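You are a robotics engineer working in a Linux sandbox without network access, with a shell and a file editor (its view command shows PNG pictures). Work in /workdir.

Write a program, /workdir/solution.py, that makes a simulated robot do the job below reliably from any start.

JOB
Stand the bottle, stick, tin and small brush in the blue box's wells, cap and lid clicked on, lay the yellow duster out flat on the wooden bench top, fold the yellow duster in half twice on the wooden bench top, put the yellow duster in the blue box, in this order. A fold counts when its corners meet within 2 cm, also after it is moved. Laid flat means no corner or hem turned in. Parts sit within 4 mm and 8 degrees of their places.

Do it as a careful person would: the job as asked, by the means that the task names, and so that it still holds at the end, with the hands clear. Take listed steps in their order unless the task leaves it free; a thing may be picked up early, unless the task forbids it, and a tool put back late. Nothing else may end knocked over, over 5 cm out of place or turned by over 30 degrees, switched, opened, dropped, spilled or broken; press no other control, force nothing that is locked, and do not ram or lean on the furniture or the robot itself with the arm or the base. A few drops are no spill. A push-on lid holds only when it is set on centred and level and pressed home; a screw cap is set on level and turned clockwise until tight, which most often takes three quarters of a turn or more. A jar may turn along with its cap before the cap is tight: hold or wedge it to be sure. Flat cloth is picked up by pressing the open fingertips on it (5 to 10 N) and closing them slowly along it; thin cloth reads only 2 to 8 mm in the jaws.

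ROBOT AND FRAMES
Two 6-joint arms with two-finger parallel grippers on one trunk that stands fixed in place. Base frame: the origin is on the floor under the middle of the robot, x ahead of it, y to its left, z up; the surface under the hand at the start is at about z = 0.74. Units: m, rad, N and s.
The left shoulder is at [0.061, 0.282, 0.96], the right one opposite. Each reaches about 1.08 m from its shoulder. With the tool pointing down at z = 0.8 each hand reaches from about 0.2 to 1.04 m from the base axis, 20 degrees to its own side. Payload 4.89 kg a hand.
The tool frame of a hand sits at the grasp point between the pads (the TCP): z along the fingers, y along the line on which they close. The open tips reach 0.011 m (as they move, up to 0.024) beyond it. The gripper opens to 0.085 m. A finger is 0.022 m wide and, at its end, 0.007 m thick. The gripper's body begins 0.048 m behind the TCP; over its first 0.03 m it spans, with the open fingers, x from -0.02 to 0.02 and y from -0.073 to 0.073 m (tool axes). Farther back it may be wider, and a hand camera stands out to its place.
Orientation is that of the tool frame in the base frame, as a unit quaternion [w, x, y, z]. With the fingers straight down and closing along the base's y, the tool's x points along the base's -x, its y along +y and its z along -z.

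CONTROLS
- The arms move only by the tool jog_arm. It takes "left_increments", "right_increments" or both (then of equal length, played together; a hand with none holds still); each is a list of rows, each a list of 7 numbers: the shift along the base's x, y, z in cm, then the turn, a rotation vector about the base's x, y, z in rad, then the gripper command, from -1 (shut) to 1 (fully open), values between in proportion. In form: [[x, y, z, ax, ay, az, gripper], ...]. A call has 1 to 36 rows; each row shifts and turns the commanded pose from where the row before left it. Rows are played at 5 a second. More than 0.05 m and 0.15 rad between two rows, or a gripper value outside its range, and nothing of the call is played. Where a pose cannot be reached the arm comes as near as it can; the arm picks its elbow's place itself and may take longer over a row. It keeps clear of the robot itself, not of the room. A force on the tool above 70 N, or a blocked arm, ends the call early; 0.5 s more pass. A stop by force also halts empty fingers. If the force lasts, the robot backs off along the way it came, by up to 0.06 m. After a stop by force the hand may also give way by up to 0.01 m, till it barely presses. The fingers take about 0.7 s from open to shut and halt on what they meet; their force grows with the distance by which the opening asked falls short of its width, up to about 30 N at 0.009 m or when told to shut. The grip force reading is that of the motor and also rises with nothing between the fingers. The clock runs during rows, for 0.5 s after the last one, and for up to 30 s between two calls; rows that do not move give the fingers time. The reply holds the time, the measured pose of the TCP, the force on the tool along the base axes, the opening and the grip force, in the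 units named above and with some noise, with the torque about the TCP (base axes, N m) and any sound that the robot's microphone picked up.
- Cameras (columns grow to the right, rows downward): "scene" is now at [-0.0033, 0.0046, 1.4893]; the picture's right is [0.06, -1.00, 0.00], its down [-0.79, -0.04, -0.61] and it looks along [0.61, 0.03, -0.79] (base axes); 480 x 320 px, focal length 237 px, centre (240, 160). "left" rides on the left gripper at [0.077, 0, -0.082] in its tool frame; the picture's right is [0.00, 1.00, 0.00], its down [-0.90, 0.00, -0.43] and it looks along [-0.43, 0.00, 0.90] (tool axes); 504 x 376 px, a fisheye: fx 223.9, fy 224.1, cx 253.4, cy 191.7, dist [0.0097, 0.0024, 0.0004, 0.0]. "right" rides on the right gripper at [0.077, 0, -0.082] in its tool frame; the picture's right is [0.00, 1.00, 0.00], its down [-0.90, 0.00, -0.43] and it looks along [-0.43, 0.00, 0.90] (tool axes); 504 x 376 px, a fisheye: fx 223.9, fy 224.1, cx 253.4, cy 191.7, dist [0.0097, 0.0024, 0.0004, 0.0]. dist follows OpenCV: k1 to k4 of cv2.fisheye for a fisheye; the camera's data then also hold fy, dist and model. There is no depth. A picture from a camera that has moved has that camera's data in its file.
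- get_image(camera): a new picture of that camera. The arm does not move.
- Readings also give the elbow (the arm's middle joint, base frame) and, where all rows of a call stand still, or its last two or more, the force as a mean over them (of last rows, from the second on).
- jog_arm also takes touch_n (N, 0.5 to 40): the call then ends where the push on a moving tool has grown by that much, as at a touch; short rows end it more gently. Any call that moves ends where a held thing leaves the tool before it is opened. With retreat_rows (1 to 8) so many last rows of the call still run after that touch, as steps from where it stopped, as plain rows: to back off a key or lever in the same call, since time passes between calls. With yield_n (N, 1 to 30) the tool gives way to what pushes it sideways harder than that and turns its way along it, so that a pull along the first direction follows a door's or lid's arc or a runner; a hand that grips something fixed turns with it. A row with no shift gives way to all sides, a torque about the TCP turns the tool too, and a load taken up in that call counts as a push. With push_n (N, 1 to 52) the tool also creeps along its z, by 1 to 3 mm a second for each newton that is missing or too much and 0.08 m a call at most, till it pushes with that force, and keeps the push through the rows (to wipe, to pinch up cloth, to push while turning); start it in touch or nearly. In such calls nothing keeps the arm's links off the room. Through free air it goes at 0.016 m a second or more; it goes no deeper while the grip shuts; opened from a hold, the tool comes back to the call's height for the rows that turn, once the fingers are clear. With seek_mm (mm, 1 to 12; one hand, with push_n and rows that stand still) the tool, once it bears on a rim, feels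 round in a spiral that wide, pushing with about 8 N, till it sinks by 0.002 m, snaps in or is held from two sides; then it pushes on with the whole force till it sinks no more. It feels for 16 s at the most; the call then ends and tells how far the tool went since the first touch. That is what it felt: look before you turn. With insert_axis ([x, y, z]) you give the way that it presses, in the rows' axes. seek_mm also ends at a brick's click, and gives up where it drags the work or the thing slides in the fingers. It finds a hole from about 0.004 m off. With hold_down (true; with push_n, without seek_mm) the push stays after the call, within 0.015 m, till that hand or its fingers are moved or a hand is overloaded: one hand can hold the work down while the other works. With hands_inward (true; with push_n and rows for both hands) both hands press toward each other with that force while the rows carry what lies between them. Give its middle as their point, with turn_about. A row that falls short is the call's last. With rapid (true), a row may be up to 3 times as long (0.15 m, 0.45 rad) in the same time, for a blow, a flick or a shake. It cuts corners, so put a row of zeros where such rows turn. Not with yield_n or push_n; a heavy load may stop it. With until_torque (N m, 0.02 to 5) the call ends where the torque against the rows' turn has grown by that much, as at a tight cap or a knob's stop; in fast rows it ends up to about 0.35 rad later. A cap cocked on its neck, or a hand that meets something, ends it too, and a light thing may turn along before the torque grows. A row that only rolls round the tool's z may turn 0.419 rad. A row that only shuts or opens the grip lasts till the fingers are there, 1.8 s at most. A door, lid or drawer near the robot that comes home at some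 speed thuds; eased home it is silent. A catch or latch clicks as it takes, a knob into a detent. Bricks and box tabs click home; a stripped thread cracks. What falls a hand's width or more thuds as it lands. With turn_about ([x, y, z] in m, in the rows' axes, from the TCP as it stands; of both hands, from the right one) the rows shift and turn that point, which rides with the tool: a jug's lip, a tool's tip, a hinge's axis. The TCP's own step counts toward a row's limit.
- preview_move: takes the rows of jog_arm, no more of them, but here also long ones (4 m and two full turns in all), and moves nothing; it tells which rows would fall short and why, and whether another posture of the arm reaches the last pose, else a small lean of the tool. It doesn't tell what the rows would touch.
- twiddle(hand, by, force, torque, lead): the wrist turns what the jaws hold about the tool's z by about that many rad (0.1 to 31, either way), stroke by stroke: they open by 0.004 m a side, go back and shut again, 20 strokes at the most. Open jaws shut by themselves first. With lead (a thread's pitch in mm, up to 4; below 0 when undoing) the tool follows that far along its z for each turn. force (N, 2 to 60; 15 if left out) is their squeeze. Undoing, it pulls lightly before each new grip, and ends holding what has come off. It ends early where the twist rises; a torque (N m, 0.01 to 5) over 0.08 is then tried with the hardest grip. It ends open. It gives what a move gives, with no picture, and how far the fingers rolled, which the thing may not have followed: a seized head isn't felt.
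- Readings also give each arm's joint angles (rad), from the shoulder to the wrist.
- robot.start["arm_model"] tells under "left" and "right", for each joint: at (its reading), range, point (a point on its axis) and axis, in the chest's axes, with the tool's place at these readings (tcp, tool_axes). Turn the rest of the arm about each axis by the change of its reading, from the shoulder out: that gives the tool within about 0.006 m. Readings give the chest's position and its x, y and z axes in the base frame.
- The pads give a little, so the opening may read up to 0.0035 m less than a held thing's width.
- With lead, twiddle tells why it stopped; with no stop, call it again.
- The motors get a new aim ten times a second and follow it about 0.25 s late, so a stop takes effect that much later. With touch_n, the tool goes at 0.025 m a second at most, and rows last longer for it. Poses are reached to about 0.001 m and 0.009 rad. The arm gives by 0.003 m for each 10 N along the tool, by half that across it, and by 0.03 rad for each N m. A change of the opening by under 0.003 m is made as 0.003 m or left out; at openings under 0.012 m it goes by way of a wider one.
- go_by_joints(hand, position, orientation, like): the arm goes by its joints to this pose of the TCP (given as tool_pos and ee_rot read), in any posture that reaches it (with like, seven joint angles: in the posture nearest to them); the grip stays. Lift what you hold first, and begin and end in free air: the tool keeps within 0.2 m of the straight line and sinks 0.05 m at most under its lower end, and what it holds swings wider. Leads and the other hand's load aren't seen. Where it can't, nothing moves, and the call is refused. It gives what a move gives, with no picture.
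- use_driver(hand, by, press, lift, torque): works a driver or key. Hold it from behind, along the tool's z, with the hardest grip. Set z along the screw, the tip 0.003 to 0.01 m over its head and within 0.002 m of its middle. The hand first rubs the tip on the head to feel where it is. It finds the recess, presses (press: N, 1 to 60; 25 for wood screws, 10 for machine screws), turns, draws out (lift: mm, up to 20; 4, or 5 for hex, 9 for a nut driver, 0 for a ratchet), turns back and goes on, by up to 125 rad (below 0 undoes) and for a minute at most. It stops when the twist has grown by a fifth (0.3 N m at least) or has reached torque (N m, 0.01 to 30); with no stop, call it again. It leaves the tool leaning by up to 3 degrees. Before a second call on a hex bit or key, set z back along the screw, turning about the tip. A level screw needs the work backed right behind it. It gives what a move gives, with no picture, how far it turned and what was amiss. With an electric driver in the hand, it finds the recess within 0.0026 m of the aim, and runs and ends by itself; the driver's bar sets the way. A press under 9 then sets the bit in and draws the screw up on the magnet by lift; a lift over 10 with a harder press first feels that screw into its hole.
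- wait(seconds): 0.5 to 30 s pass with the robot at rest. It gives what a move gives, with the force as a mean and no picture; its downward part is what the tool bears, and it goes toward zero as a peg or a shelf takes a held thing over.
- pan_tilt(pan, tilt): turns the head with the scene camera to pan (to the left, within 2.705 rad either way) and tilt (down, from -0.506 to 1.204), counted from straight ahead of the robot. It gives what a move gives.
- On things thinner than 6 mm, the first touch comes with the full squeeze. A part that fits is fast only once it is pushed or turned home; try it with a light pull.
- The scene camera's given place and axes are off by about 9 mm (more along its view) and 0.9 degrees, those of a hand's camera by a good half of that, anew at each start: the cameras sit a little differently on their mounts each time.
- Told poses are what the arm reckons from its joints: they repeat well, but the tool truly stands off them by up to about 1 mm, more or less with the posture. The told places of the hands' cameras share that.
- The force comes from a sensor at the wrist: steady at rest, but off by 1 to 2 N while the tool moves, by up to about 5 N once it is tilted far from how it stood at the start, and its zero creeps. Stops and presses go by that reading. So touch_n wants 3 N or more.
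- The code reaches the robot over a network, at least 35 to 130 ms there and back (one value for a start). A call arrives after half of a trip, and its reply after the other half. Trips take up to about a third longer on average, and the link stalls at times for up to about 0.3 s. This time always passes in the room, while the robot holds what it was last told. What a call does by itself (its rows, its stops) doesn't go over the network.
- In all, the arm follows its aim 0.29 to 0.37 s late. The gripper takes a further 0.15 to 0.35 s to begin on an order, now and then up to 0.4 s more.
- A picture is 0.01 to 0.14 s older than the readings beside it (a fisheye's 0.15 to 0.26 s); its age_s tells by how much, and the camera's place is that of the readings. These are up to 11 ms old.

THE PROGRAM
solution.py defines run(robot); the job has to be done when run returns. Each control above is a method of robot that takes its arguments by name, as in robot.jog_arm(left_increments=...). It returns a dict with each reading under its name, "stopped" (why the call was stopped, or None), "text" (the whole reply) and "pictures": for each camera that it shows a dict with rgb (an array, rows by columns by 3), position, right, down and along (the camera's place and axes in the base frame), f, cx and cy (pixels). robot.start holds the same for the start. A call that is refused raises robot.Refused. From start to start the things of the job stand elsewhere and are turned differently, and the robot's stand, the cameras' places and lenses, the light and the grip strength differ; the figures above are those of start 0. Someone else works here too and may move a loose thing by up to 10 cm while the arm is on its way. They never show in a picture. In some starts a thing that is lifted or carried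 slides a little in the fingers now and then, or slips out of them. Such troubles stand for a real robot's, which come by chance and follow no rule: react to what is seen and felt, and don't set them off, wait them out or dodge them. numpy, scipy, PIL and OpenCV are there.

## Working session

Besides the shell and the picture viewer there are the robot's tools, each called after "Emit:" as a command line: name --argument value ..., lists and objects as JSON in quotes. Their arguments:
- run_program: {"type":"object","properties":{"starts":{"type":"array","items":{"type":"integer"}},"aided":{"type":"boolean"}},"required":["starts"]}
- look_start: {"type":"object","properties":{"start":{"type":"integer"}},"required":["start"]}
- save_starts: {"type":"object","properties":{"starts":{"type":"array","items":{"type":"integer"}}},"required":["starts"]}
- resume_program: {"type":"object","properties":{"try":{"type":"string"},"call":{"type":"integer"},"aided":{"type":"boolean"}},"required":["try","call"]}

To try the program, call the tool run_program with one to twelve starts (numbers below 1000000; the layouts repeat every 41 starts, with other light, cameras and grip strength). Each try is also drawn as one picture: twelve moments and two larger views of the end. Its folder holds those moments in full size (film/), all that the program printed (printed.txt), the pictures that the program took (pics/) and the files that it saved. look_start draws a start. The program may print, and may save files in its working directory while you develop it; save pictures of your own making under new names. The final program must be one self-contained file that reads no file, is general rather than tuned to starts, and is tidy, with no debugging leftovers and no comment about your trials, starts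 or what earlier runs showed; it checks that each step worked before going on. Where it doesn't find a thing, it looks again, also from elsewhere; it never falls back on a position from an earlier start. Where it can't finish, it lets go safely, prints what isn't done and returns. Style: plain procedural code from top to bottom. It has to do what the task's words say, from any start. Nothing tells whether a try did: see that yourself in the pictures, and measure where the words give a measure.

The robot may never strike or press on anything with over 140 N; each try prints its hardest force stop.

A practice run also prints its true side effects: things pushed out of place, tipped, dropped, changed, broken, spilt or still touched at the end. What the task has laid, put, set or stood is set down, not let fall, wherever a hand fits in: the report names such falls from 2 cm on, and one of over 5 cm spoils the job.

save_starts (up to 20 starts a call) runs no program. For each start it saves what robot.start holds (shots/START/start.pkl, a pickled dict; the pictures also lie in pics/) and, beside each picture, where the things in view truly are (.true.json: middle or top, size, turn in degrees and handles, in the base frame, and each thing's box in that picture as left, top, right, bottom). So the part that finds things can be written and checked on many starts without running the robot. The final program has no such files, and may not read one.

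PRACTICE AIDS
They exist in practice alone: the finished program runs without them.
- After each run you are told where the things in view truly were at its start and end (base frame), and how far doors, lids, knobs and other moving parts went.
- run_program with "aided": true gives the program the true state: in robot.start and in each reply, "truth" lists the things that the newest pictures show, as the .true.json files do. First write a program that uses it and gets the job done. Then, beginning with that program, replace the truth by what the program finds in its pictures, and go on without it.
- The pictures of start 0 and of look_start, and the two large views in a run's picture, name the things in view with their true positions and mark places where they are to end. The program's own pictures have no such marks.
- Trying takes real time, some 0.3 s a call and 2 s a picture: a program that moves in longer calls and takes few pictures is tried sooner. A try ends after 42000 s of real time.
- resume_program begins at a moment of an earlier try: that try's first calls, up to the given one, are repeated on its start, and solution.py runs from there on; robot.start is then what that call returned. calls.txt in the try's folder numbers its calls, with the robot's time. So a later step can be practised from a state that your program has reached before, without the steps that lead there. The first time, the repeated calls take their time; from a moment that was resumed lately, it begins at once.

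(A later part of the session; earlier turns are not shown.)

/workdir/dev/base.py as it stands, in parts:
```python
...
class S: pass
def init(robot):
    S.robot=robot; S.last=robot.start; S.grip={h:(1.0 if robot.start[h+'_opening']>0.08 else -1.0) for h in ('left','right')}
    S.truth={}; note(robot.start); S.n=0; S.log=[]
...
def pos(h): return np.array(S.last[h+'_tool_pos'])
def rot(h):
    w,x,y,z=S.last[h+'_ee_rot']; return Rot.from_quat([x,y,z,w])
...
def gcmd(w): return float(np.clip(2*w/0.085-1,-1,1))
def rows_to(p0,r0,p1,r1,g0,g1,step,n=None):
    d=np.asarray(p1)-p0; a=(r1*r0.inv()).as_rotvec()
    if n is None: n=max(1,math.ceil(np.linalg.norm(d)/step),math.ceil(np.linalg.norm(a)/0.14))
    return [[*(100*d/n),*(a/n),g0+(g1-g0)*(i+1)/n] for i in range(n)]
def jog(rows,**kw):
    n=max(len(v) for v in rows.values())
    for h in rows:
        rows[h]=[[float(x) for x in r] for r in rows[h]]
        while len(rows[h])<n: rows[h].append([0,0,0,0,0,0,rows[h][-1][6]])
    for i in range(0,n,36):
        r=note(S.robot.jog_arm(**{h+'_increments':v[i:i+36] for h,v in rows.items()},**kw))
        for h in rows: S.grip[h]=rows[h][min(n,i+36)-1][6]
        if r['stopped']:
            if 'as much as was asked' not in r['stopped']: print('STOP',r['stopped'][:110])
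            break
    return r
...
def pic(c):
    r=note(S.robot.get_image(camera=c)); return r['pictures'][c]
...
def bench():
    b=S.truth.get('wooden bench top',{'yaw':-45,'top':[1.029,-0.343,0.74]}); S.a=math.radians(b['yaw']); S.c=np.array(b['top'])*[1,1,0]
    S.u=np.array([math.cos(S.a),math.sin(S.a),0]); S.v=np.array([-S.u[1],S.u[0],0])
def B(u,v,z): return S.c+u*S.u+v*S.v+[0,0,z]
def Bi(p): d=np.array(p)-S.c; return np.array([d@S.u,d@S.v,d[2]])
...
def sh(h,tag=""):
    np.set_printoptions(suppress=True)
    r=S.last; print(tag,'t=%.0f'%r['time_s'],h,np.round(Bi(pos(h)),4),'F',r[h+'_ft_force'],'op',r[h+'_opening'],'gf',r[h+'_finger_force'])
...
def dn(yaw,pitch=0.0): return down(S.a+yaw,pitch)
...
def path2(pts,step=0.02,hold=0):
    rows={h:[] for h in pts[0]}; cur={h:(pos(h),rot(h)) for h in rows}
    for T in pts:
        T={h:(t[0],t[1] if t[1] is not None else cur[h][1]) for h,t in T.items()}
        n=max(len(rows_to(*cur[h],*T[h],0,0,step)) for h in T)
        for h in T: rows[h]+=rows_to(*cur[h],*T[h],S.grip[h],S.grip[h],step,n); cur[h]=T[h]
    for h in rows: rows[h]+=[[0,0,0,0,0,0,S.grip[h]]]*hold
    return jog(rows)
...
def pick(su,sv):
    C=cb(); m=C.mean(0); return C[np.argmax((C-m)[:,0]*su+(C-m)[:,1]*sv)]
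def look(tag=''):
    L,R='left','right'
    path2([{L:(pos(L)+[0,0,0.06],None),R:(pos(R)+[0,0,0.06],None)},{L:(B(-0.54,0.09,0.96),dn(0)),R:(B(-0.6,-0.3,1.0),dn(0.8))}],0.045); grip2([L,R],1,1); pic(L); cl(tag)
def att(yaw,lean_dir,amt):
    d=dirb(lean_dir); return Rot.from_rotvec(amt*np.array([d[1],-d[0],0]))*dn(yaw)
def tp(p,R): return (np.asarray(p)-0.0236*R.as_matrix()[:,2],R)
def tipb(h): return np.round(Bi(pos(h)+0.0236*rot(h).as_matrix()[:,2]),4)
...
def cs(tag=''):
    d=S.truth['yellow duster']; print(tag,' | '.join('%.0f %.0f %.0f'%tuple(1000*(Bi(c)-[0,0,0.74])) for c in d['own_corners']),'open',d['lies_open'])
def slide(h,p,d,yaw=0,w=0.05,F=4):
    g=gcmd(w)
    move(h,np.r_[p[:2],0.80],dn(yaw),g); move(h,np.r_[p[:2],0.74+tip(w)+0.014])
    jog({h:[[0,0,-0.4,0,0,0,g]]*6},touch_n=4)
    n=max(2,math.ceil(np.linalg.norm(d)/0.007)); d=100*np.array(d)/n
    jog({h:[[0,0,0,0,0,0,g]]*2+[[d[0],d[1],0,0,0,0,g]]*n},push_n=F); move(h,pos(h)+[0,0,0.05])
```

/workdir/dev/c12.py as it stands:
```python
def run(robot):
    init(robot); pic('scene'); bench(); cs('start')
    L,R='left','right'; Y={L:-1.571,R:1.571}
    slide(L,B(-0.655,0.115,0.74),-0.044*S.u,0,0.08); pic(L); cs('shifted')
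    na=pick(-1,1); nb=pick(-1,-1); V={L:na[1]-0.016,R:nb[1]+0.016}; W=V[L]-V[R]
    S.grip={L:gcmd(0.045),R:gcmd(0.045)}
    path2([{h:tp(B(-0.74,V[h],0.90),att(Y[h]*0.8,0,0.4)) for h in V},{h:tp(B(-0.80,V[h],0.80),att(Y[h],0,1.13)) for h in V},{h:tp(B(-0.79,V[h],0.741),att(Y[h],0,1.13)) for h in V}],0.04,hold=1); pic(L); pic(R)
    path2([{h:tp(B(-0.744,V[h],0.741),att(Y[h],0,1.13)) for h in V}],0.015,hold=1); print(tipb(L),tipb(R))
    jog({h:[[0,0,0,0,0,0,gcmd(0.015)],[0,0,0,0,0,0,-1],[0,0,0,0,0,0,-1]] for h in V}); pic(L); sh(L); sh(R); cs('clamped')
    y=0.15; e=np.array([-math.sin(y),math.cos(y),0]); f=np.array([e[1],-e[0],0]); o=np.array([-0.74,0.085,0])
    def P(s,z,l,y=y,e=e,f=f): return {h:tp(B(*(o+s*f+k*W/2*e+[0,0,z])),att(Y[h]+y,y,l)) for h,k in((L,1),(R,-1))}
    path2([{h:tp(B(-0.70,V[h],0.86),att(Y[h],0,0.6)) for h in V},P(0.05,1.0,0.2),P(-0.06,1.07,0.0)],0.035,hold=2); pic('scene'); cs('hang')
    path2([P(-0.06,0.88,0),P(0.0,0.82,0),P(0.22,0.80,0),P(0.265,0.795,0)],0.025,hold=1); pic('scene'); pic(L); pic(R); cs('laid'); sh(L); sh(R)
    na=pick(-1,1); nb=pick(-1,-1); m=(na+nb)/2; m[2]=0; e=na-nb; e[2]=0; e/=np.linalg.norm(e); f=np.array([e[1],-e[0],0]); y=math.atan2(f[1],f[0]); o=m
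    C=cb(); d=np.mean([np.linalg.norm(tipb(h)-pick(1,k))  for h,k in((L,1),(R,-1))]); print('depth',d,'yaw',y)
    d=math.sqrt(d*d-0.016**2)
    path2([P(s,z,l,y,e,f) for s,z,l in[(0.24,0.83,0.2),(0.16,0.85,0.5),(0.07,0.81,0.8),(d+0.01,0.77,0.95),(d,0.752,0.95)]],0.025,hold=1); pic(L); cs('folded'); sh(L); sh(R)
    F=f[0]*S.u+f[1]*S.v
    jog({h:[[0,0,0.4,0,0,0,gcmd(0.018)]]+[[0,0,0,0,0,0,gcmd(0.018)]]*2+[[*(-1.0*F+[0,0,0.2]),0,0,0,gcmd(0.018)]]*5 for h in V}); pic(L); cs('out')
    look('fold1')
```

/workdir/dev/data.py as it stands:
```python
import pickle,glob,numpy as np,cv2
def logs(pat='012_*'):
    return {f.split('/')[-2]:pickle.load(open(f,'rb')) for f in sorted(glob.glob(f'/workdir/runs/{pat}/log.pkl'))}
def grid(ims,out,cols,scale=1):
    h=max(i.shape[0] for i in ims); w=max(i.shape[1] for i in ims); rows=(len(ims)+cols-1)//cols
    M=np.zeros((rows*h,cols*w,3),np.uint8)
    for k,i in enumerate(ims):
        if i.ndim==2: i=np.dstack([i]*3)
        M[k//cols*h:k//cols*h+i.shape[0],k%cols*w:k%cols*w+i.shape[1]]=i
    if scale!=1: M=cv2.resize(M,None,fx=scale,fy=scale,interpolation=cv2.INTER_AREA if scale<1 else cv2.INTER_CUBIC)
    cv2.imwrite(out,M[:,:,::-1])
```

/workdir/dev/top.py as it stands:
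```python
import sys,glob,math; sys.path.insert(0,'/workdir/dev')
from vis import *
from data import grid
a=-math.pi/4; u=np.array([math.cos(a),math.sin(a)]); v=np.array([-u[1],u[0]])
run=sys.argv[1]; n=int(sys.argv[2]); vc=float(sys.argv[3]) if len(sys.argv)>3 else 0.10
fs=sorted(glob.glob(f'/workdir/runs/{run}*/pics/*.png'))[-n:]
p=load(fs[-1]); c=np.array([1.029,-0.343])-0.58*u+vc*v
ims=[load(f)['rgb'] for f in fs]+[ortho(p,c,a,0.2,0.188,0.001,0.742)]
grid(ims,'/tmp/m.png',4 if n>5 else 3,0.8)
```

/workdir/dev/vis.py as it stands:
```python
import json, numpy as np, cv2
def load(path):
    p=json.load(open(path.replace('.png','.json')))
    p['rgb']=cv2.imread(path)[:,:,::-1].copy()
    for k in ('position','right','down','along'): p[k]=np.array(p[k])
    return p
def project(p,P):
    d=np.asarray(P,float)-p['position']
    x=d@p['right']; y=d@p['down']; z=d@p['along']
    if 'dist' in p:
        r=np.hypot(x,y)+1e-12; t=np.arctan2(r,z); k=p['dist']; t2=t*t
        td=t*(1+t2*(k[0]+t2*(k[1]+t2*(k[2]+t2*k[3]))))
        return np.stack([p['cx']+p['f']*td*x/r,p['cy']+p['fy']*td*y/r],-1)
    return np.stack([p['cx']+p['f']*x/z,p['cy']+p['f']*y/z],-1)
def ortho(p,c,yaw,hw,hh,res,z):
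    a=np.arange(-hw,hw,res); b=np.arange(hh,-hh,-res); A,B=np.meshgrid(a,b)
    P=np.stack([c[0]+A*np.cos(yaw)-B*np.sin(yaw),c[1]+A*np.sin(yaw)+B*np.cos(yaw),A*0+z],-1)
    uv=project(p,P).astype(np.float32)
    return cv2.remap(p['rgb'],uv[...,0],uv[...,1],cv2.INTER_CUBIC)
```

View /tmp/m.png

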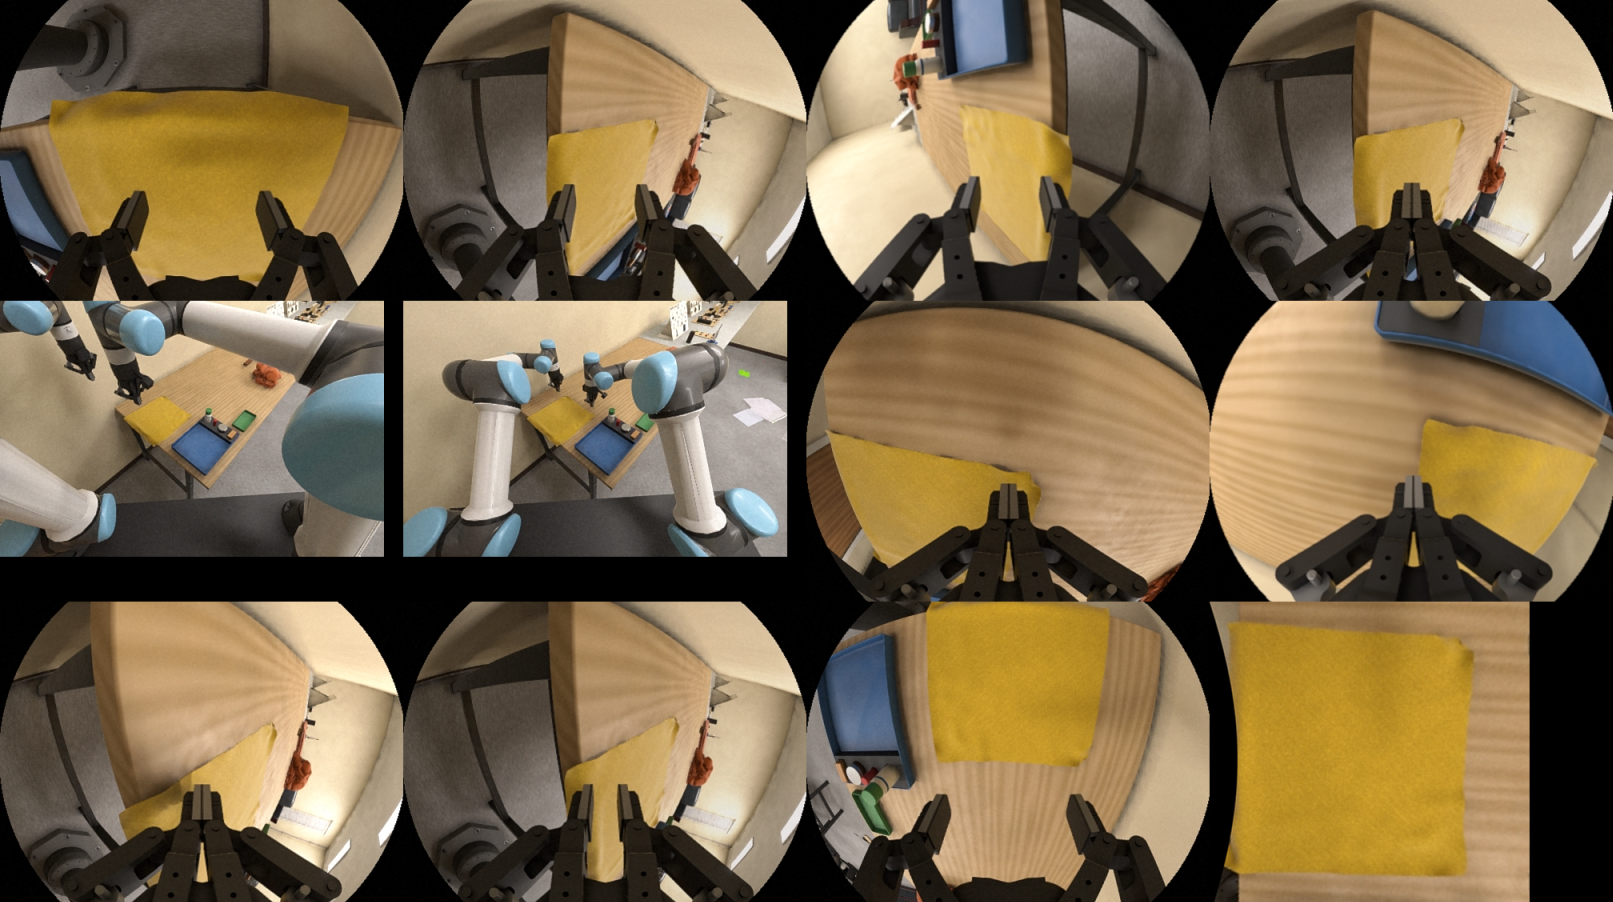

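```bash
cd /workdir && sed -n '196,208p' runs/022*/calls.txt; cat > dev/c13.py <<'E'

def run(robot):
    init(robot); pic('scene'); bench(); cs('start')
    L,R='left','right'; Y={L:-1.571,R:1.571}
    V={L:0.249,R:-0.023}
    S.grip={L:gcmd(0.045),R:gcmd(0.045)}
    for T in [{h:tp(B(-0.74,V[h],0.90),att(Y[h]*0.8,0,0.4)) for h in V},{h:tp(B(-0.80,V[h],0.80),att(Y[h],0,1.13)) for h in V},{h:tp(B(-0.79,V[h],0.741),att(Y[h],0,1.13)) for h in V}]:
        n=max(len(rows_to(pos(h),rot(h),*T[h],0,0,0.04)) for h in T)
        rows={h+'_increments':[[float(x) for x in r] for r in rows_to(pos(h),rot(h),*T[h],0,0,0.04,n)] for h in T}
        print('PREVIEW',robot.preview_move(**rows)['text'][:700])
        r=path2([T],0.04,hold=1); print([l for l in r['text'].splitlines() if not any(k in l for k in ('left_','right_','chest','head pan','truth'))][:6], tipb(L),tipb(R))
        for h in V: print(h,r[h+'_joint angles'],np.round(Bi(r[h+'_elbow']),2))
    pic('scene')
E
cat dev/base.py dev/c13.py > solution.py
```

```text
196 298.2 s get_image
197 299.9 s jog_arm
198 300.9 s jog_arm
199 302.5 s jog_arm
200 305.1 s jog_arm
201 306.2 s jog_arm
202 306.2 s get_image
203 310.9 s jog_arm
204 310.9 s get_image
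205 311.0 s get_image
206 312.8 s jog_arm
207 315.1 s jog_arm
208 315.2 s get_image
```

Emit:
resume_program --try "runs/022_start13" --call 202 --aided true

```text
start 13: the program ran to its end; ended at 312 s after 8 calls; force stops 0; side effects: none; picture: runs/023_start13/film.png
truly, at the start (base frame, m): cleaner bottle middle [0.48, 0.116, 0.79], turned -97.0 degrees; filler stick middle [0.649, -0.08, 0.769], turned 32.0 degrees; wax tin middle [0.769, 0.101, 0.759], turned 51.0 degrees; seam brush middle [0.683, -0.026, 0.757], turned 1.0 degrees; bottle cap middle [0.552, 0.162, 0.753], turned -112.0 degrees; tin lid middle [0.771, -0.266, 0.745], turned -127.0 degrees; yellow duster middle [0.631, 0.104, 0.757], its own corners [[0.654, 0.16, 0.75], [0.726, 0.146, 0.744], [0.559, 0.045, 0.741], [0.534, 0.107, 0.741]], 26% lying open; wooden bench top top [1.029, -0.343, 0.74], turned -45.0 degrees; blue box top [0.436, -0.082, 0.744], turned -45.0 degrees; green tray middle [0.601, -0.361, 0.752], turned -45.0 degrees; care kit box middle [0.463, -0.11, 0.756], turned -45.0 degrees
truly, at the end (base frame, m): cleaner bottle middle [0.601, -0.133, 0.804], turned -7.0 degrees; filler stick middle [0.564, -0.169, 0.783], turned 123.0 degrees; wax tin middle [0.526, -0.208, 0.773], turned 52.0 degrees; seam brush middle [0.483, -0.251, 0.771], turned -45.0 degrees; bottle cap middle [0.601, -0.133, 0.846], turned -24.0 degrees; tin lid middle [0.526, -0.208, 0.79], turned -32.0 degrees; yellow duster middle [0.665, 0.166, 0.74], its own corners [[0.665, -0.05, 0.744], [0.863, 0.156, 0.748], [0.676, 0.385, 0.739], [0.454, 0.177, 0.741]], 95% lying open; wooden bench top top [1.029, -0.343, 0.74], turned -45.0 degrees; blue box top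 [0.436, -0.082, 0.744], turned -45.0 degrees; care kit box middle [0.463, -0.11, 0.756], turned -45.0 degrees
[0.698, -5.236]", "right joints allow a turn about the tool's z of: [2.618, -3.491]"] [-0.74    0.2498  0.9003] [-0.7403 -0.0235  0.8997]
left [-0.265, 0.3, 0.0, 1.934, 2.443, 1.223, -2.271] [-1.16 -0.04  1.37]
right [0.894, 0.688, 0.0, 1.246, 1.885, 1.965, 0.431] [-0.67 -0.47  1.29]
PREVIEW left hand would fall short: row 5, 6 (row 5: the arm would meet the other arm; short by 0.017 m and 0.105 rad; another posture of the arm reaches the last pose)
right hand would fall short: row 5, 6 (row 5: the arm would meet the other arm; short by 0.011 m and 0.07 rad; another posture of the arm reaches the last pose)
['time_s: 311.1', 'left hand out of reach, approached as far as the arm can: row 5 (row 5: the arm would meet the other arm; short by 0.017 m and 0.105 rad)', 'right hand out of reach, approached as far as the arm can: row 5 (row 5: the arm would meet the other arm; short by 0.011 m and 0.07 rad)', "left joints allow a turn about the tool's z of: [0.349, -5.585]", "right joints allow a turn about the tool's z of: [2.443, -3.491]"] [-0.7816  0.2497  0.828 ] [-0.7844 -0.023   0.8239]
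left [-0.546, 0.524, 0.0, 2.293, 3.157, 0.702, -2.632] [-1.17  0.06  1.33]
right [1.091, 0.995, 0.0, 1.028, 1.595, 2.445, 0.6] [-0.75 -0.4   1.19]
PREVIEW left hand would fall short: row 1 (row 1: the arm would meet the other arm; short by 0.022 m and 0.052 rad; no clear posture reaches the last pose from here; it does with the tool turned by [0.367, 0.367, 0.0] rad about the base axes)
right hand would fall short: row 1 (row 1: the arm would meet the other arm; short by 0.021 m and 0.052 rad; no clear posture reaches the last pose from here; it does with the tool turned by [0.07, 0.192, -0.175] rad about the base axes)
STOP stopped in row 1 (left hand): the arm was blocked (arm near the other arm); the commanded pose is now the meas
['time_s: 311.9', 'left hand out of reach, approached as far as the arm can: row 1 (row 1: the arm would meet the other arm; short by 0.022 m and 0.052 rad)', 'right hand out of reach, approached as far as the arm can: row 1 (row 1: the arm would meet the other arm; short by 0.021 m and 0.052 rad)', "left joints allow a turn about the tool's z of: [0.349, -5.585]", "right joints allow a turn about the tool's z of: [2.443, -3.665]", 'stops so far: 1'] [-0.7815  0.2498  0.828 ] [-0.7843 -0.0231  0.8238]
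left [-0.546, 0.524, 0.0, 2.292, 3.156, 0.702, -2.634] [-1.17  0.06  1.33]
right [1.091, 0.995, 0.0, 1.028, 1.595, 2.443, 0.6] [-0.74 -0.4   1.19]
```

```bash
cd /workdir
python3 - <<'E'
s=open('dev/base.py').read()
s=s.replace("        if r['stopped']:\n","        for l in r['text'].splitlines():\n            if 'out of reach' in l: print('SHORT',l[:10],l[58:200])\n        if r['stopped']:\n")
open('dev/base.py','w').write(s)
s=open('dev/c12.py').read()
s=s.replace("    slide(L,B(-0.655,0.115,0.74),-0.044*S.u,0,0.08); pic(L); cs('shifted')\n","")
a=s.index("    S.grip={L:gcmd(0.045)"); b=s.index("    jog({h:[[0,0,0,0,0,0,gcmd(0.015)]")
s=s[:a]+"""    S.grip={L:gcmd(0.055),R:gcmd(0.055)}
    path2([{h:tp(B(-0.74,V[h],0.90),att(Y[h]*0.8,0,0.4)) for h in V},{h:tp(B(-0.768,V[h],0.79),att(Y[h],0,0.85)) for h in V},{h:tp(B(-0.768,V[h],0.741),att(Y[h],0,0.85)) for h in V}],0.04,hold=1); pic(L); pic(R)
    path2([{h:tp(B(-0.743,V[h],0.741),att(Y[h],0,0.85)) for h in V}],0.015,hold=1); print(tipb(L),tipb(R))
"""+s[b:]
s=s.replace("cs('clamped')\n","cs('clamped')\n    if min(S.last[h+'_opening'] for h in V)<0.0003: return\n").replace("(d+0.01,0.77,0.95),(d,0.752,0.95)","(d+0.01,0.77,0.85),(d,0.752,0.85)")
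open('dev/c12.py','w').write(s)
E
cat dev/base.py dev/c12.py > solution.py
```

```text
(no output)
```

Emit:
resume_program --try "runs/022_start13" --call 202 --aided true

```text
start 13: the program ran to its end; ended at 342 s after 20 calls; force stops 0; side effects: none; picture: runs/024_start13/film.png
truly, at the start (base frame, m): cleaner bottle middle [0.48, 0.116, 0.79], turned -97.0 degrees; filler stick middle [0.649, -0.08, 0.769], turned 32.0 degrees; wax tin middle [0.769, 0.101, 0.759], turned 51.0 degrees; seam brush middle [0.683, -0.026, 0.757], turned 1.0 degrees; bottle cap middle [0.552, 0.162, 0.753], turned -112.0 degrees; tin lid middle [0.771, -0.266, 0.745], turned -127.0 degrees; yellow duster middle [0.631, 0.104, 0.757], its own corners [[0.654, 0.16, 0.75], [0.726, 0.146, 0.744], [0.559, 0.045, 0.741], [0.534, 0.107, 0.741]], 26% lying open; wooden bench top top [1.029, -0.343, 0.74], turned -45.0 degrees; blue box top [0.436, -0.082, 0.744], turned -45.0 degrees; green tray middle [0.601, -0.361, 0.752], turned -45.0 degrees; care kit box middle [0.463, -0.11, 0.756], turned -45.0 degrees
truly, at the end (base frame, m): cleaner bottle middle [0.601, -0.133, 0.804], turned -7.0 degrees; filler stick middle [0.564, -0.169, 0.783], turned 123.0 degrees; wax tin middle [0.526, -0.208, 0.773], turned 52.0 degrees; seam brush middle [0.483, -0.251, 0.771], turned -45.0 degrees; bottle cap middle [0.601, -0.133, 0.846], turned -24.0 degrees; tin lid middle [0.526, -0.208, 0.79], turned -32.0 degrees; yellow duster middle [0.602, 0.166, 0.742], its own corners [[0.461, 0.094, 0.744], [0.663, 0.314, 0.741], [0.625, 0.336, 0.73], [0.459, 0.104, 0.747]], 52% lying open; wooden bench top top [1.029, -0.343, 0.74], turned -45.0 degrees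; blue box top [0.436, -0.082, 0.744], turned -45.0 degrees; care kit box middle [0.463, -0.11, 0.756], turned -45.0 degrees; green tray middle [0.601, -0.361, 0.752], turned -45.0 degrees
start -465 -50 4 | -470 235 8 | -764 265 -1 | -774 -39 1 open 0.95
[-0.7431  0.2497  0.7414] [-0.743  -0.0228  0.7417]
 t=319 left [-0.7666  0.2495  0.7558] F [-9.6, 13.2, 1.9] op 0.0018 gf 43.2
 t=319 right [-0.7664 -0.0238  0.7566] F [-8.5, 10.0, 1.6] op 0.0066 gf 6.7
clamped -479 -64 3 | -481 231 9 | -761 240 10 | -764 -34 11 open 0.9
hang -718 -86 70 | -795 193 63 | -812 202 347 | -772 -71 347 open 0.13
laid -702 -90 7 | -753 204 -5 | -497 251 72 | -456 -22 73 open 0.85
 t=329 left [-0.4983  0.2594  0.8188] F [-0.3, 0.4, 0.3] op 0.0018 gf 43.5
 t=329 right [-0.457  -0.0097  0.8191] F [-0.4, 0.0, 0.4] op 0.0021 gf 44.1
depth 0.020134924798388423 yaw 0.1713791263895074
folded -710 -93 7 | -724 205 1 | -750 182 23 | -703 -89 23 open 0.48
 t=333 left [-0.7564  0.191   0.7675] F [1.2, 1.4, 2.5] op 0.0018 gf 43.3
 t=333 right [-0.7097 -0.0776  0.7674] F [0.8, 1.6, 1.8] op 0.0021 gf 43.5
out -711 -93 4 | -723 206 1 | -766 194 -10 | -719 -87 7 open 0.52
fold1 -0.711 -0.093 0.744 | -0.723 0.206 0.741 | -0.766 0.194 0.730 | -0.719 -0.087 0.747 open 0.52 top 0.756
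```

```bash
cd /workdir; tail -1 runs/024*/calls.txt; python3 dev/top.py 024 11
```

```text
222 341.7 s get_image
```

View /tmp/m.png

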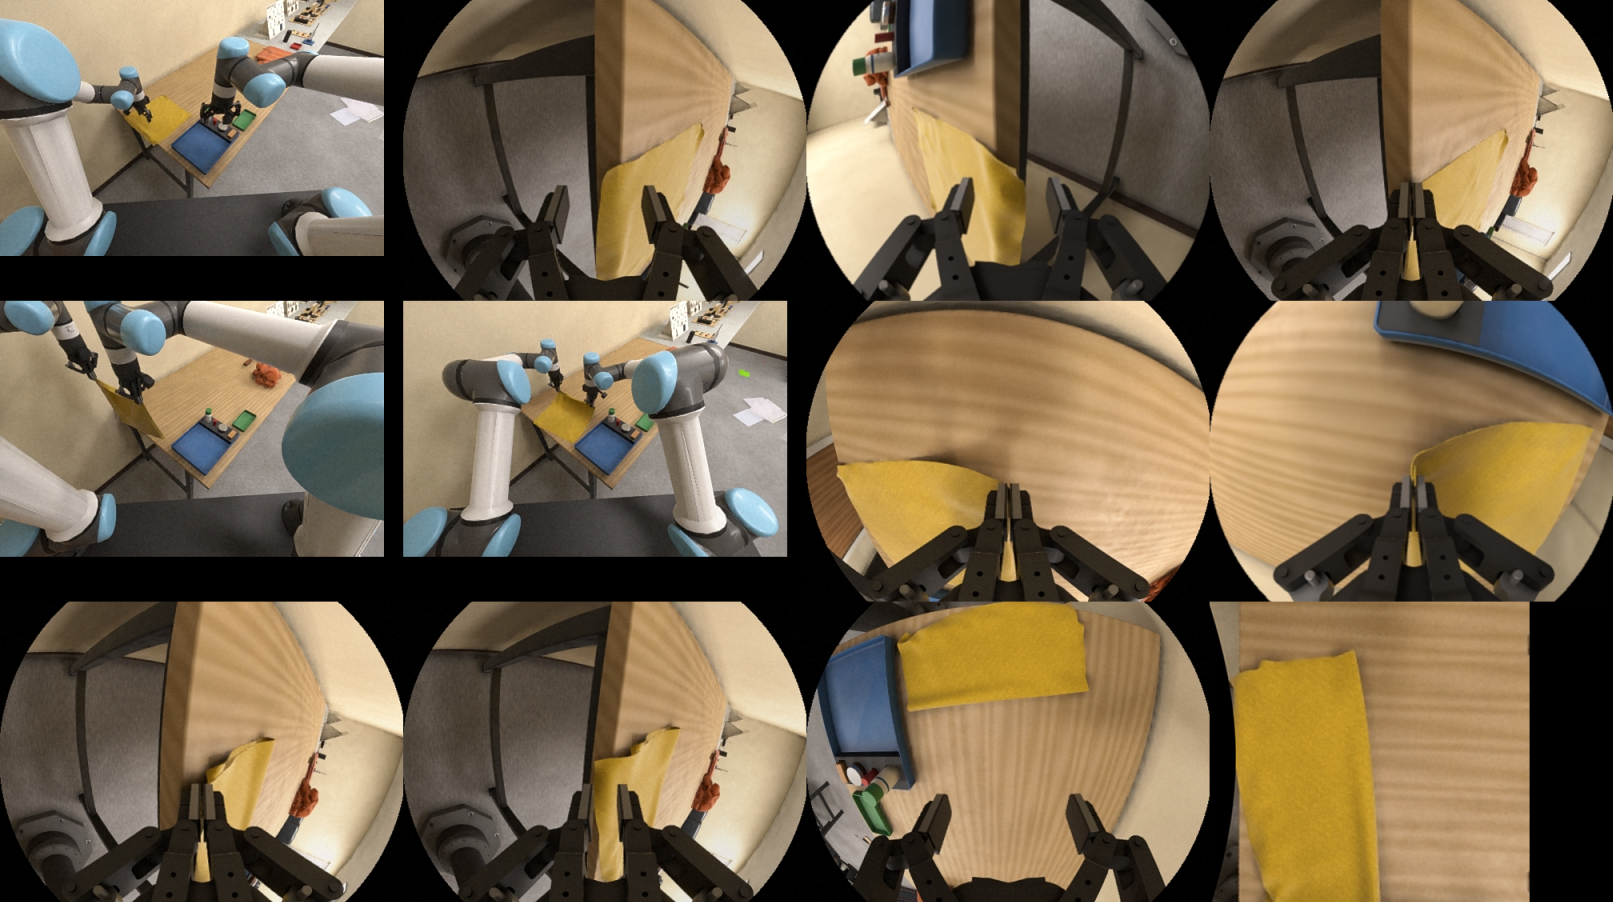

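```bash
cd /workdir && sed -n '203,216p' runs/024*/calls.txt; cat > dev/c14.py <<'E'

def run(robot):
    init(robot); pic('scene'); bench(); cs('start')
    L,R='left','right'; Y={L:-1.571,R:1.571}; V=Y; W=0.272
    y=0.15; e=np.array([-math.sin(y),math.cos(y),0]); f=np.array([e[1],-e[0],0]); o=np.array([-0.74,0.115,0])
    def P(s,z,l,y=y,e=e,f=f): return {h:tp(B(*(o+s*f+k*W/2*e+[0,0,z])),att(Y[h]+y,y,l)) for h,k in((L,1),(R,-1))}
    path2([P(-0.08,1.05,0),P(-0.08,0.88,0),P(0.0,0.82,0),P(0.20,0.80,0),P(0.24,0.795,0)],0.025,hold=1); pic('scene'); cs('laid')
    na=pick(-1,1); nb=pick(-1,-1); m=(na+nb)/2; m[2]=0; e=na-nb; e[2]=0; e/=np.linalg.norm(e); f=np.array([e[1],-e[0],0]); y=math.atan2(f[1],f[0]); o=m+0.004*e
    d=0.022
    path2([P(s,z,l,y,e,f) for s,z,l in[(0.24,0.83,0.2),(0.16,0.85,0.5),(0.07,0.81,0.8),(d+0.005,0.785,0.85),(d,0.762,0.85)]],0.025,hold=1); pic(L); cs('folded'); sh(L); sh(R)
    F=f[0]*S.u+f[1]*S.v
    jog({h:[[0,0,0.4,0,0,0,gcmd(0.018)]]+[[0,0,0,0,0,0,gcmd(0.018)]]*2+[[*(-0.7*F+[0,0,0.5]),0,0,0,gcmd(0.018)]]*5 for h in V}); pic(L); cs('out')
    look('fold1')
E
cat dev/base.py dev/c14.py > solution.py
```

```text
203 306.3 s get_image
204 310.5 s jog_arm
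205 310.6 s get_image
206 310.6 s get_image
207 311.9 s jog_arm
208 319.4 s jog_arm
209 319.5 s get_image
210 323.2 s jog_arm
211 323.2 s get_image
212 328.8 s jog_arm
213 328.8 s get_image
214 328.9 s get_image
215 329.0 s get_image
216 333.0 s jog_arm
```

Emit:
resume_program --try "runs/024_start13" --call 211 --aided true

```text
start 13: the program ran to its end; ended at 342 s after 10 calls; force stops 0; side effects: none; picture: runs/025_start13/film.png
truly, at the start (base frame, m): cleaner bottle middle [0.48, 0.116, 0.79], turned -97.0 degrees; filler stick middle [0.649, -0.08, 0.769], turned 32.0 degrees; wax tin middle [0.769, 0.101, 0.759], turned 51.0 degrees; seam brush middle [0.683, -0.026, 0.757], turned 1.0 degrees; bottle cap middle [0.552, 0.162, 0.753], turned -112.0 degrees; tin lid middle [0.771, -0.266, 0.745], turned -127.0 degrees; yellow duster middle [0.631, 0.104, 0.757], its own corners [[0.654, 0.16, 0.75], [0.726, 0.146, 0.744], [0.559, 0.045, 0.741], [0.534, 0.107, 0.741]], 26% lying open; wooden bench top top [1.029, -0.343, 0.74], turned -45.0 degrees; blue box top [0.436, -0.082, 0.744], turned -45.0 degrees; green tray middle [0.601, -0.361, 0.752], turned -45.0 degrees; care kit box middle [0.463, -0.11, 0.756], turned -45.0 degrees
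truly, at the end (base frame, m): cleaner bottle middle [0.601, -0.133, 0.804], turned -7.0 degrees; filler stick middle [0.564, -0.169, 0.783], turned 123.0 degrees; wax tin middle [0.526, -0.208, 0.773], turned 52.0 degrees; seam brush middle [0.483, -0.251, 0.771], turned -45.0 degrees; bottle cap middle [0.601, -0.133, 0.846], turned -24.0 degrees; tin lid middle [0.526, -0.208, 0.79], turned -32.0 degrees; yellow duster middle [0.608, 0.194, 0.742], its own corners [[0.464, 0.125, 0.746], [0.67, 0.347, 0.74], [0.642, 0.361, 0.725], [0.46, 0.129, 0.762]], 52% lying open; wooden bench top top [1.029, -0.343, 0.74], turned -45.0 degrees; blue box top [0.436, -0.082, 0.744], turned -45.0 degrees; care kit box middle [0.463, -0.11, 0.756], turned -45.0 degrees; green tray middle [0.601, -0.361, 0.752], turned -45.0 degrees
start -722 -87 69 | -797 193 62 | -812 202 347 | -772 -71 347 open 0.12
laid -725 -65 6 | -760 227 -18 | -521 276 71 | -480 4 73 open 0.84
folded -730 -69 7 | -743 230 0 | -749 213 32 | -716 -62 32 open 0.46
 t=334 left [-0.7551  0.221   0.7771] F [1.5, 1.7, 2.4] op 0.0018 gf 43.7
 t=334 right [-0.7229 -0.05    0.7771] F [0.7, 1.7, 1.9] op 0.0021 gf 44.2
out -730 -69 6 | -742 234 0 | -771 223 -16 | -736 -69 22 open 0.52
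fold1 -0.730 -0.069 0.746 | -0.742 0.234 0.740 | -0.771 0.224 0.725 | -0.736 -0.069 0.762 open 0.52 top 0.762
```

```bash
cd /workdir; tail -1 runs/025*/calls.txt; python3 dev/top.py 025 5
```

```text
221 341.9 s get_image
```

View /tmp/m.png

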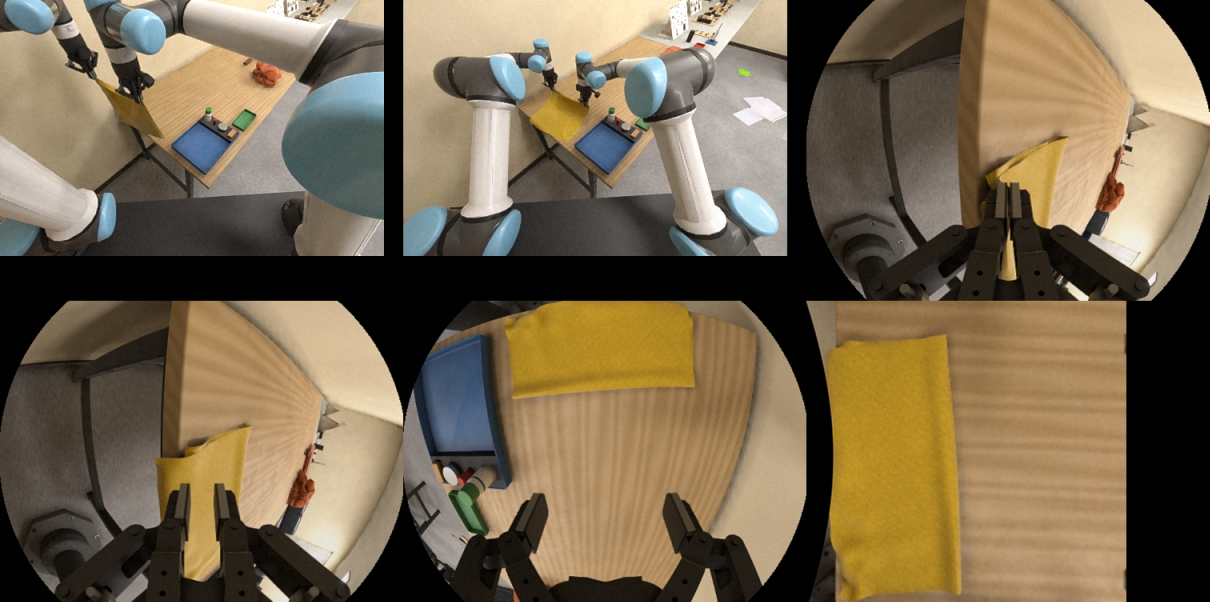

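```bash
cd /workdir
cat > dev/c15.py <<'E'

def run(robot):
    init(robot); pic('scene'); bench(); cs('start')
    L,R='left','right'; y=0.1; l=1.25
    S.grip[L]=gcmd(0.06); v0=0.200
    path2([{L:tp(B(-0.74,v0,0.90),att(1.2,0,0.4)),R:(B(-0.45,-0.25,1.0),dn(1.0))},{L:tp(B(-0.79,v0,0.79),att(1.571+y,y,l)),R:(B(-0.45,-0.25,1.0),None)},{L:tp(B(-0.79,v0,0.739),att(1.571+y,y,l)),R:(B(-0.45,-0.25,1.0),None)}],0.04,hold=1); pic(L)
    path2([{L:tp(B(-0.749,v0,0.741),att(1.571+y,y,l))}],0.015,hold=1)
    jog({L:[[0,0,0.01,0,0,0,gcmd(0.03)],[0,0,0,0,0,0,-1]]}); pic(L); sh(L); cs('clamped')
    s=np.array([-0.749,v0]); g=np.array([-0.712,-0.046])
    def P(k,z,a,l): return {L:tp(B(*(s+(g-s)*k),0.74+z),att(1.571+y-a,y,l))}
    path2([P(0.02,0.04,0.35,l),P(0.18,0.095,0.9,l),P(0.5,0.125,1.7,l)],0.02,hold=1); pic('scene'); cs('mid')
    path2([P(0.8,0.095,2.5,1.15),P(0.95,0.05,2.95,1.05),P(1,0.02,3.14,1.0)],0.02,hold=1); pic('scene'); pic(L); cs('end'); sh(L)
    jog({L:[[0,0,0.4,0,0,0,gcmd(0.018)],[0,0,0,0,0,0,gcmd(0.018)]]+[[*(-0.7*S.u+[0,0,0.4]),0,0,0,gcmd(0.018)]]*5}); pic(L); cs('out')
    look('fold2')
E
cat dev/base.py dev/c15.py > solution.py
```

```text
(no output)
```

Emit:
resume_program --try "runs/025_start13" --call 221 --aided true

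```text
start 13: the program ran to its end; ended at 366 s after 16 calls; force stops 0; side effects: none; picture: runs/026_start13/film.png
truly, at the start (base frame, m): cleaner bottle middle [0.48, 0.116, 0.79], turned -97.0 degrees; filler stick middle [0.649, -0.08, 0.769], turned 32.0 degrees; wax tin middle [0.769, 0.101, 0.759], turned 51.0 degrees; seam brush middle [0.683, -0.026, 0.757], turned 1.0 degrees; bottle cap middle [0.552, 0.162, 0.753], turned -112.0 degrees; tin lid middle [0.771, -0.266, 0.745], turned -127.0 degrees; yellow duster middle [0.631, 0.104, 0.757], its own corners [[0.654, 0.16, 0.75], [0.726, 0.146, 0.744], [0.559, 0.045, 0.741], [0.534, 0.107, 0.741]], 26% lying open; wooden bench top top [1.029, -0.343, 0.74], turned -45.0 degrees; blue box top [0.436, -0.082, 0.744], turned -45.0 degrees; green tray middle [0.601, -0.361, 0.752], turned -45.0 degrees; care kit box middle [0.463, -0.11, 0.756], turned -45.0 degrees
truly, at the end (base frame, m): cleaner bottle middle [0.601, -0.133, 0.804], turned -7.0 degrees; filler stick middle [0.564, -0.169, 0.783], turned 123.0 degrees; wax tin middle [0.526, -0.208, 0.773], turned 52.0 degrees; seam brush middle [0.483, -0.251, 0.771], turned -45.0 degrees; bottle cap middle [0.601, -0.133, 0.846], turned -24.0 degrees; tin lid middle [0.526, -0.208, 0.79], turned -32.0 degrees; yellow duster middle [0.568, 0.166, 0.747], its own corners [[0.463, 0.125, 0.741], [0.632, 0.331, 0.756], [0.468, 0.111, 0.77], [0.457, 0.126, 0.758]], 36% lying open; wooden bench top top [1.029, -0.343, 0.74], turned -45.0 degrees; blue box top [0.436, -0.082, 0.744], turned -45.0 degrees; care kit box middle [0.463, -0.11, 0.756], turned -45.0 degrees; green tray middle [0.601, -0.361, 0.752], turned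 -45.0 degrees
start -730 -69 6 | -742 234 0 | -771 224 -15 | -736 -69 22 open 0.52
 t=350 left [-0.7732  0.1976  0.7483] F [-2.5, 5.9, 2.5] op 0.0021 gf 43.6
clamped -730 -69 6 | -742 236 1 | -757 223 1 | -735 -69 22 open 0.52
mid -730 -69 6 | -742 233 1 | -725 78 152 | -735 -69 22 open 0.43
end -730 -69 4 | -757 196 15 | -713 -74 24 | -736 -71 19 open 0.36
 t=357 left [-0.7324 -0.0482  0.773 ] F [2.1, 1.8, 2.5] op 0.0021 gf 43.5
out -731 -69 1 | -757 196 16 | -718 -76 30 | -736 -73 18 open 0.36
fold2 -0.731 -0.069 0.741 | -0.757 0.196 0.756 | -0.718 -0.076 0.770 | -0.736 -0.073 0.758 open 0.36 top 0.779
```

```bash
cd /workdir; tail -1 runs/026*/calls.txt; python3 dev/top.py 026 7
```

```text
237 365.5 s get_image
```

View /tmp/m.png

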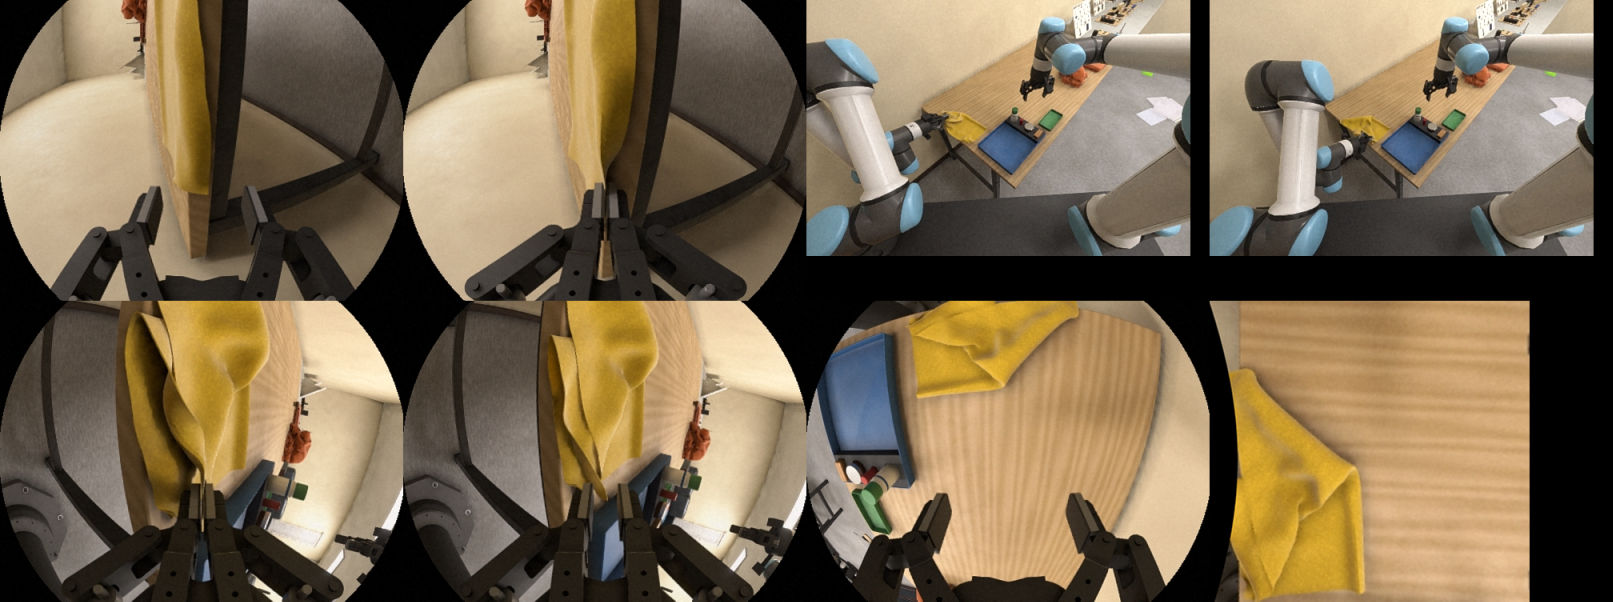

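```bash
cd /workdir && python3 - <<'E'
a=open('dev/c14.py').read().replace("(0.24,0.83,0.2),(0.16,0.85,0.5)","(0.20,0.82,0.2),(0.14,0.845,0.5)").replace("P(0.24,0.795,0)]","P(0.235,0.795,0)]").replace("    look('fold1')\n","")
b=open('dev/c15.py').read().split("cs('start')\n")[1]
b=b.replace("path2([{L:tp(B(-0.74,v0,0.90),att(1.2,0,0.4)),R:(B(-0.45,-0.25,1.0),dn(1.0))},","path2([{h:(pos(h)+[0,0,0.06],None) for h in (L,R)},{L:tp(B(-0.74,v0,0.90),att(0,0,0.4)),R:(B(-0.45,-0.25,1.0),dn(1.0))},{L:tp(B(-0.74,v0,0.90),att(1.2,0,0.4)),R:(B(-0.45,-0.25,1.0),dn(1.0))},")
open('dev/c16.py','w').write(a+b)
E
cat dev/base.py dev/c16.py > solution.py
```

```text
(no output)
```

Emit:
resume_program --try "runs/024_start13" --call 211 --aided true

```text
start 13: the program ran to its end; ended at 362 s after 22 calls; force stops 0; side effects: none; picture: runs/027_start13/film.png
truly, at the start (base frame, m): cleaner bottle middle [0.48, 0.116, 0.79], turned -97.0 degrees; filler stick middle [0.649, -0.08, 0.769], turned 32.0 degrees; wax tin middle [0.769, 0.101, 0.759], turned 51.0 degrees; seam brush middle [0.683, -0.026, 0.757], turned 1.0 degrees; bottle cap middle [0.552, 0.162, 0.753], turned -112.0 degrees; tin lid middle [0.771, -0.266, 0.745], turned -127.0 degrees; yellow duster middle [0.631, 0.104, 0.757], its own corners [[0.654, 0.16, 0.75], [0.726, 0.146, 0.744], [0.559, 0.045, 0.741], [0.534, 0.107, 0.741]], 26% lying open; wooden bench top top [1.029, -0.343, 0.74], turned -45.0 degrees; blue box top [0.436, -0.082, 0.744], turned -45.0 degrees; green tray middle [0.601, -0.361, 0.752], turned -45.0 degrees; care kit box middle [0.463, -0.11, 0.756], turned -45.0 degrees
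truly, at the end (base frame, m): cleaner bottle middle [0.601, -0.133, 0.804], turned -7.0 degrees; filler stick middle [0.564, -0.169, 0.783], turned 123.0 degrees; wax tin middle [0.526, -0.208, 0.773], turned 52.0 degrees; seam brush middle [0.483, -0.251, 0.771], turned -45.0 degrees; bottle cap middle [0.601, -0.133, 0.846], turned -24.0 degrees; tin lid middle [0.526, -0.208, 0.79], turned -32.0 degrees; yellow duster middle [0.543, 0.153, 0.748], its own corners [[0.445, 0.152, 0.739], [0.476, 0.104, 0.755], [0.49, 0.119, 0.763], [0.448, 0.156, 0.753]], 24% lying open; wooden bench top top [1.029, -0.343, 0.74], turned -45.0 degrees; blue box top [0.436, -0.082, 0.744], turned -45.0 degrees; care kit box middle [0.463, -0.11, 0.756], turned -45.0 degrees; green tray middle [0.601, -0.361, 0.752], turned -45.0 degrees
start -722 -87 69 | -797 193 62 | -812 202 347 | -772 -71 347 open 0.12
laid -732 -66 7 | -767 226 -22 | -526 276 71 | -484 4 73 open 0.83
folded -758 -68 5 | -752 226 -7 | -756 211 33 | -723 -63 33 open 0.47
 t=333 left [-0.7623  0.2191  0.7777] F [1.4, 1.4, 2.5] op 0.0018 gf 43.7
 t=333 right [-0.7302 -0.0513  0.7774] F [1.1, 1.5, 2.1] op 0.0021 gf 44.2
out -757 -67 6 | -751 226 -8 | -773 217 -30 | -742 -70 22 open 0.49
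 t=346 left [-0.7729  0.1981  0.7504] F [-2.3, 6.4, 9.3] op 0.0028 gf 44.1
clamped -762 -65 1 | -751 239 -2 | -750 215 1 | -762 -59 13 open 0.46
mid -763 -63 -2 | -710 75 158 | -721 77 136 | -764 -57 13 open 0.28
end -763 -63 -1 | -703 -85 18 | -706 -62 17 | -764 -57 14 open 0.23
 t=353 left [-0.7315 -0.0477  0.7717] F [2.4, 1.9, 2.7] op 0.0028 gf 43.8
out -763 -63 -1 | -707 -75 15 | -708 -54 23 | -764 -58 13 open 0.24
fold2 -0.763 -0.063 0.739 | -0.707 -0.075 0.755 | -0.708 -0.054 0.763 | -0.764 -0.058 0.753 open 0.24 top 0.772
```

```bash
cd /workdir; tail -22 runs/027*/calls.txt | tr '\n' ';'; python3 dev/top.py 027 7
```

```text
212 323.3 s get_image;213 329.3 s jog_arm;214 329.4 s get_image;215 333.1 s jog_arm;216 333.2 s get_image;217 335.5 s jog_arm;218 335.6 s get_image;219 342.7 s jog_arm;220 342.8 s get_image;221 344.3 s jog_arm;222 346.4 s jog_arm;223 346.5 s get_image;224 350.0 s jog_arm;225 350.1 s get_image;226 353.4 s jog_arm;227 353.5 s get_image;228 353.6 s get_image;229 355.7 s jog_arm;230 355.8 s get_image;231 359.6 s jog_arm;232 362.0 s jog_arm;233 362.1 s get_image;
```

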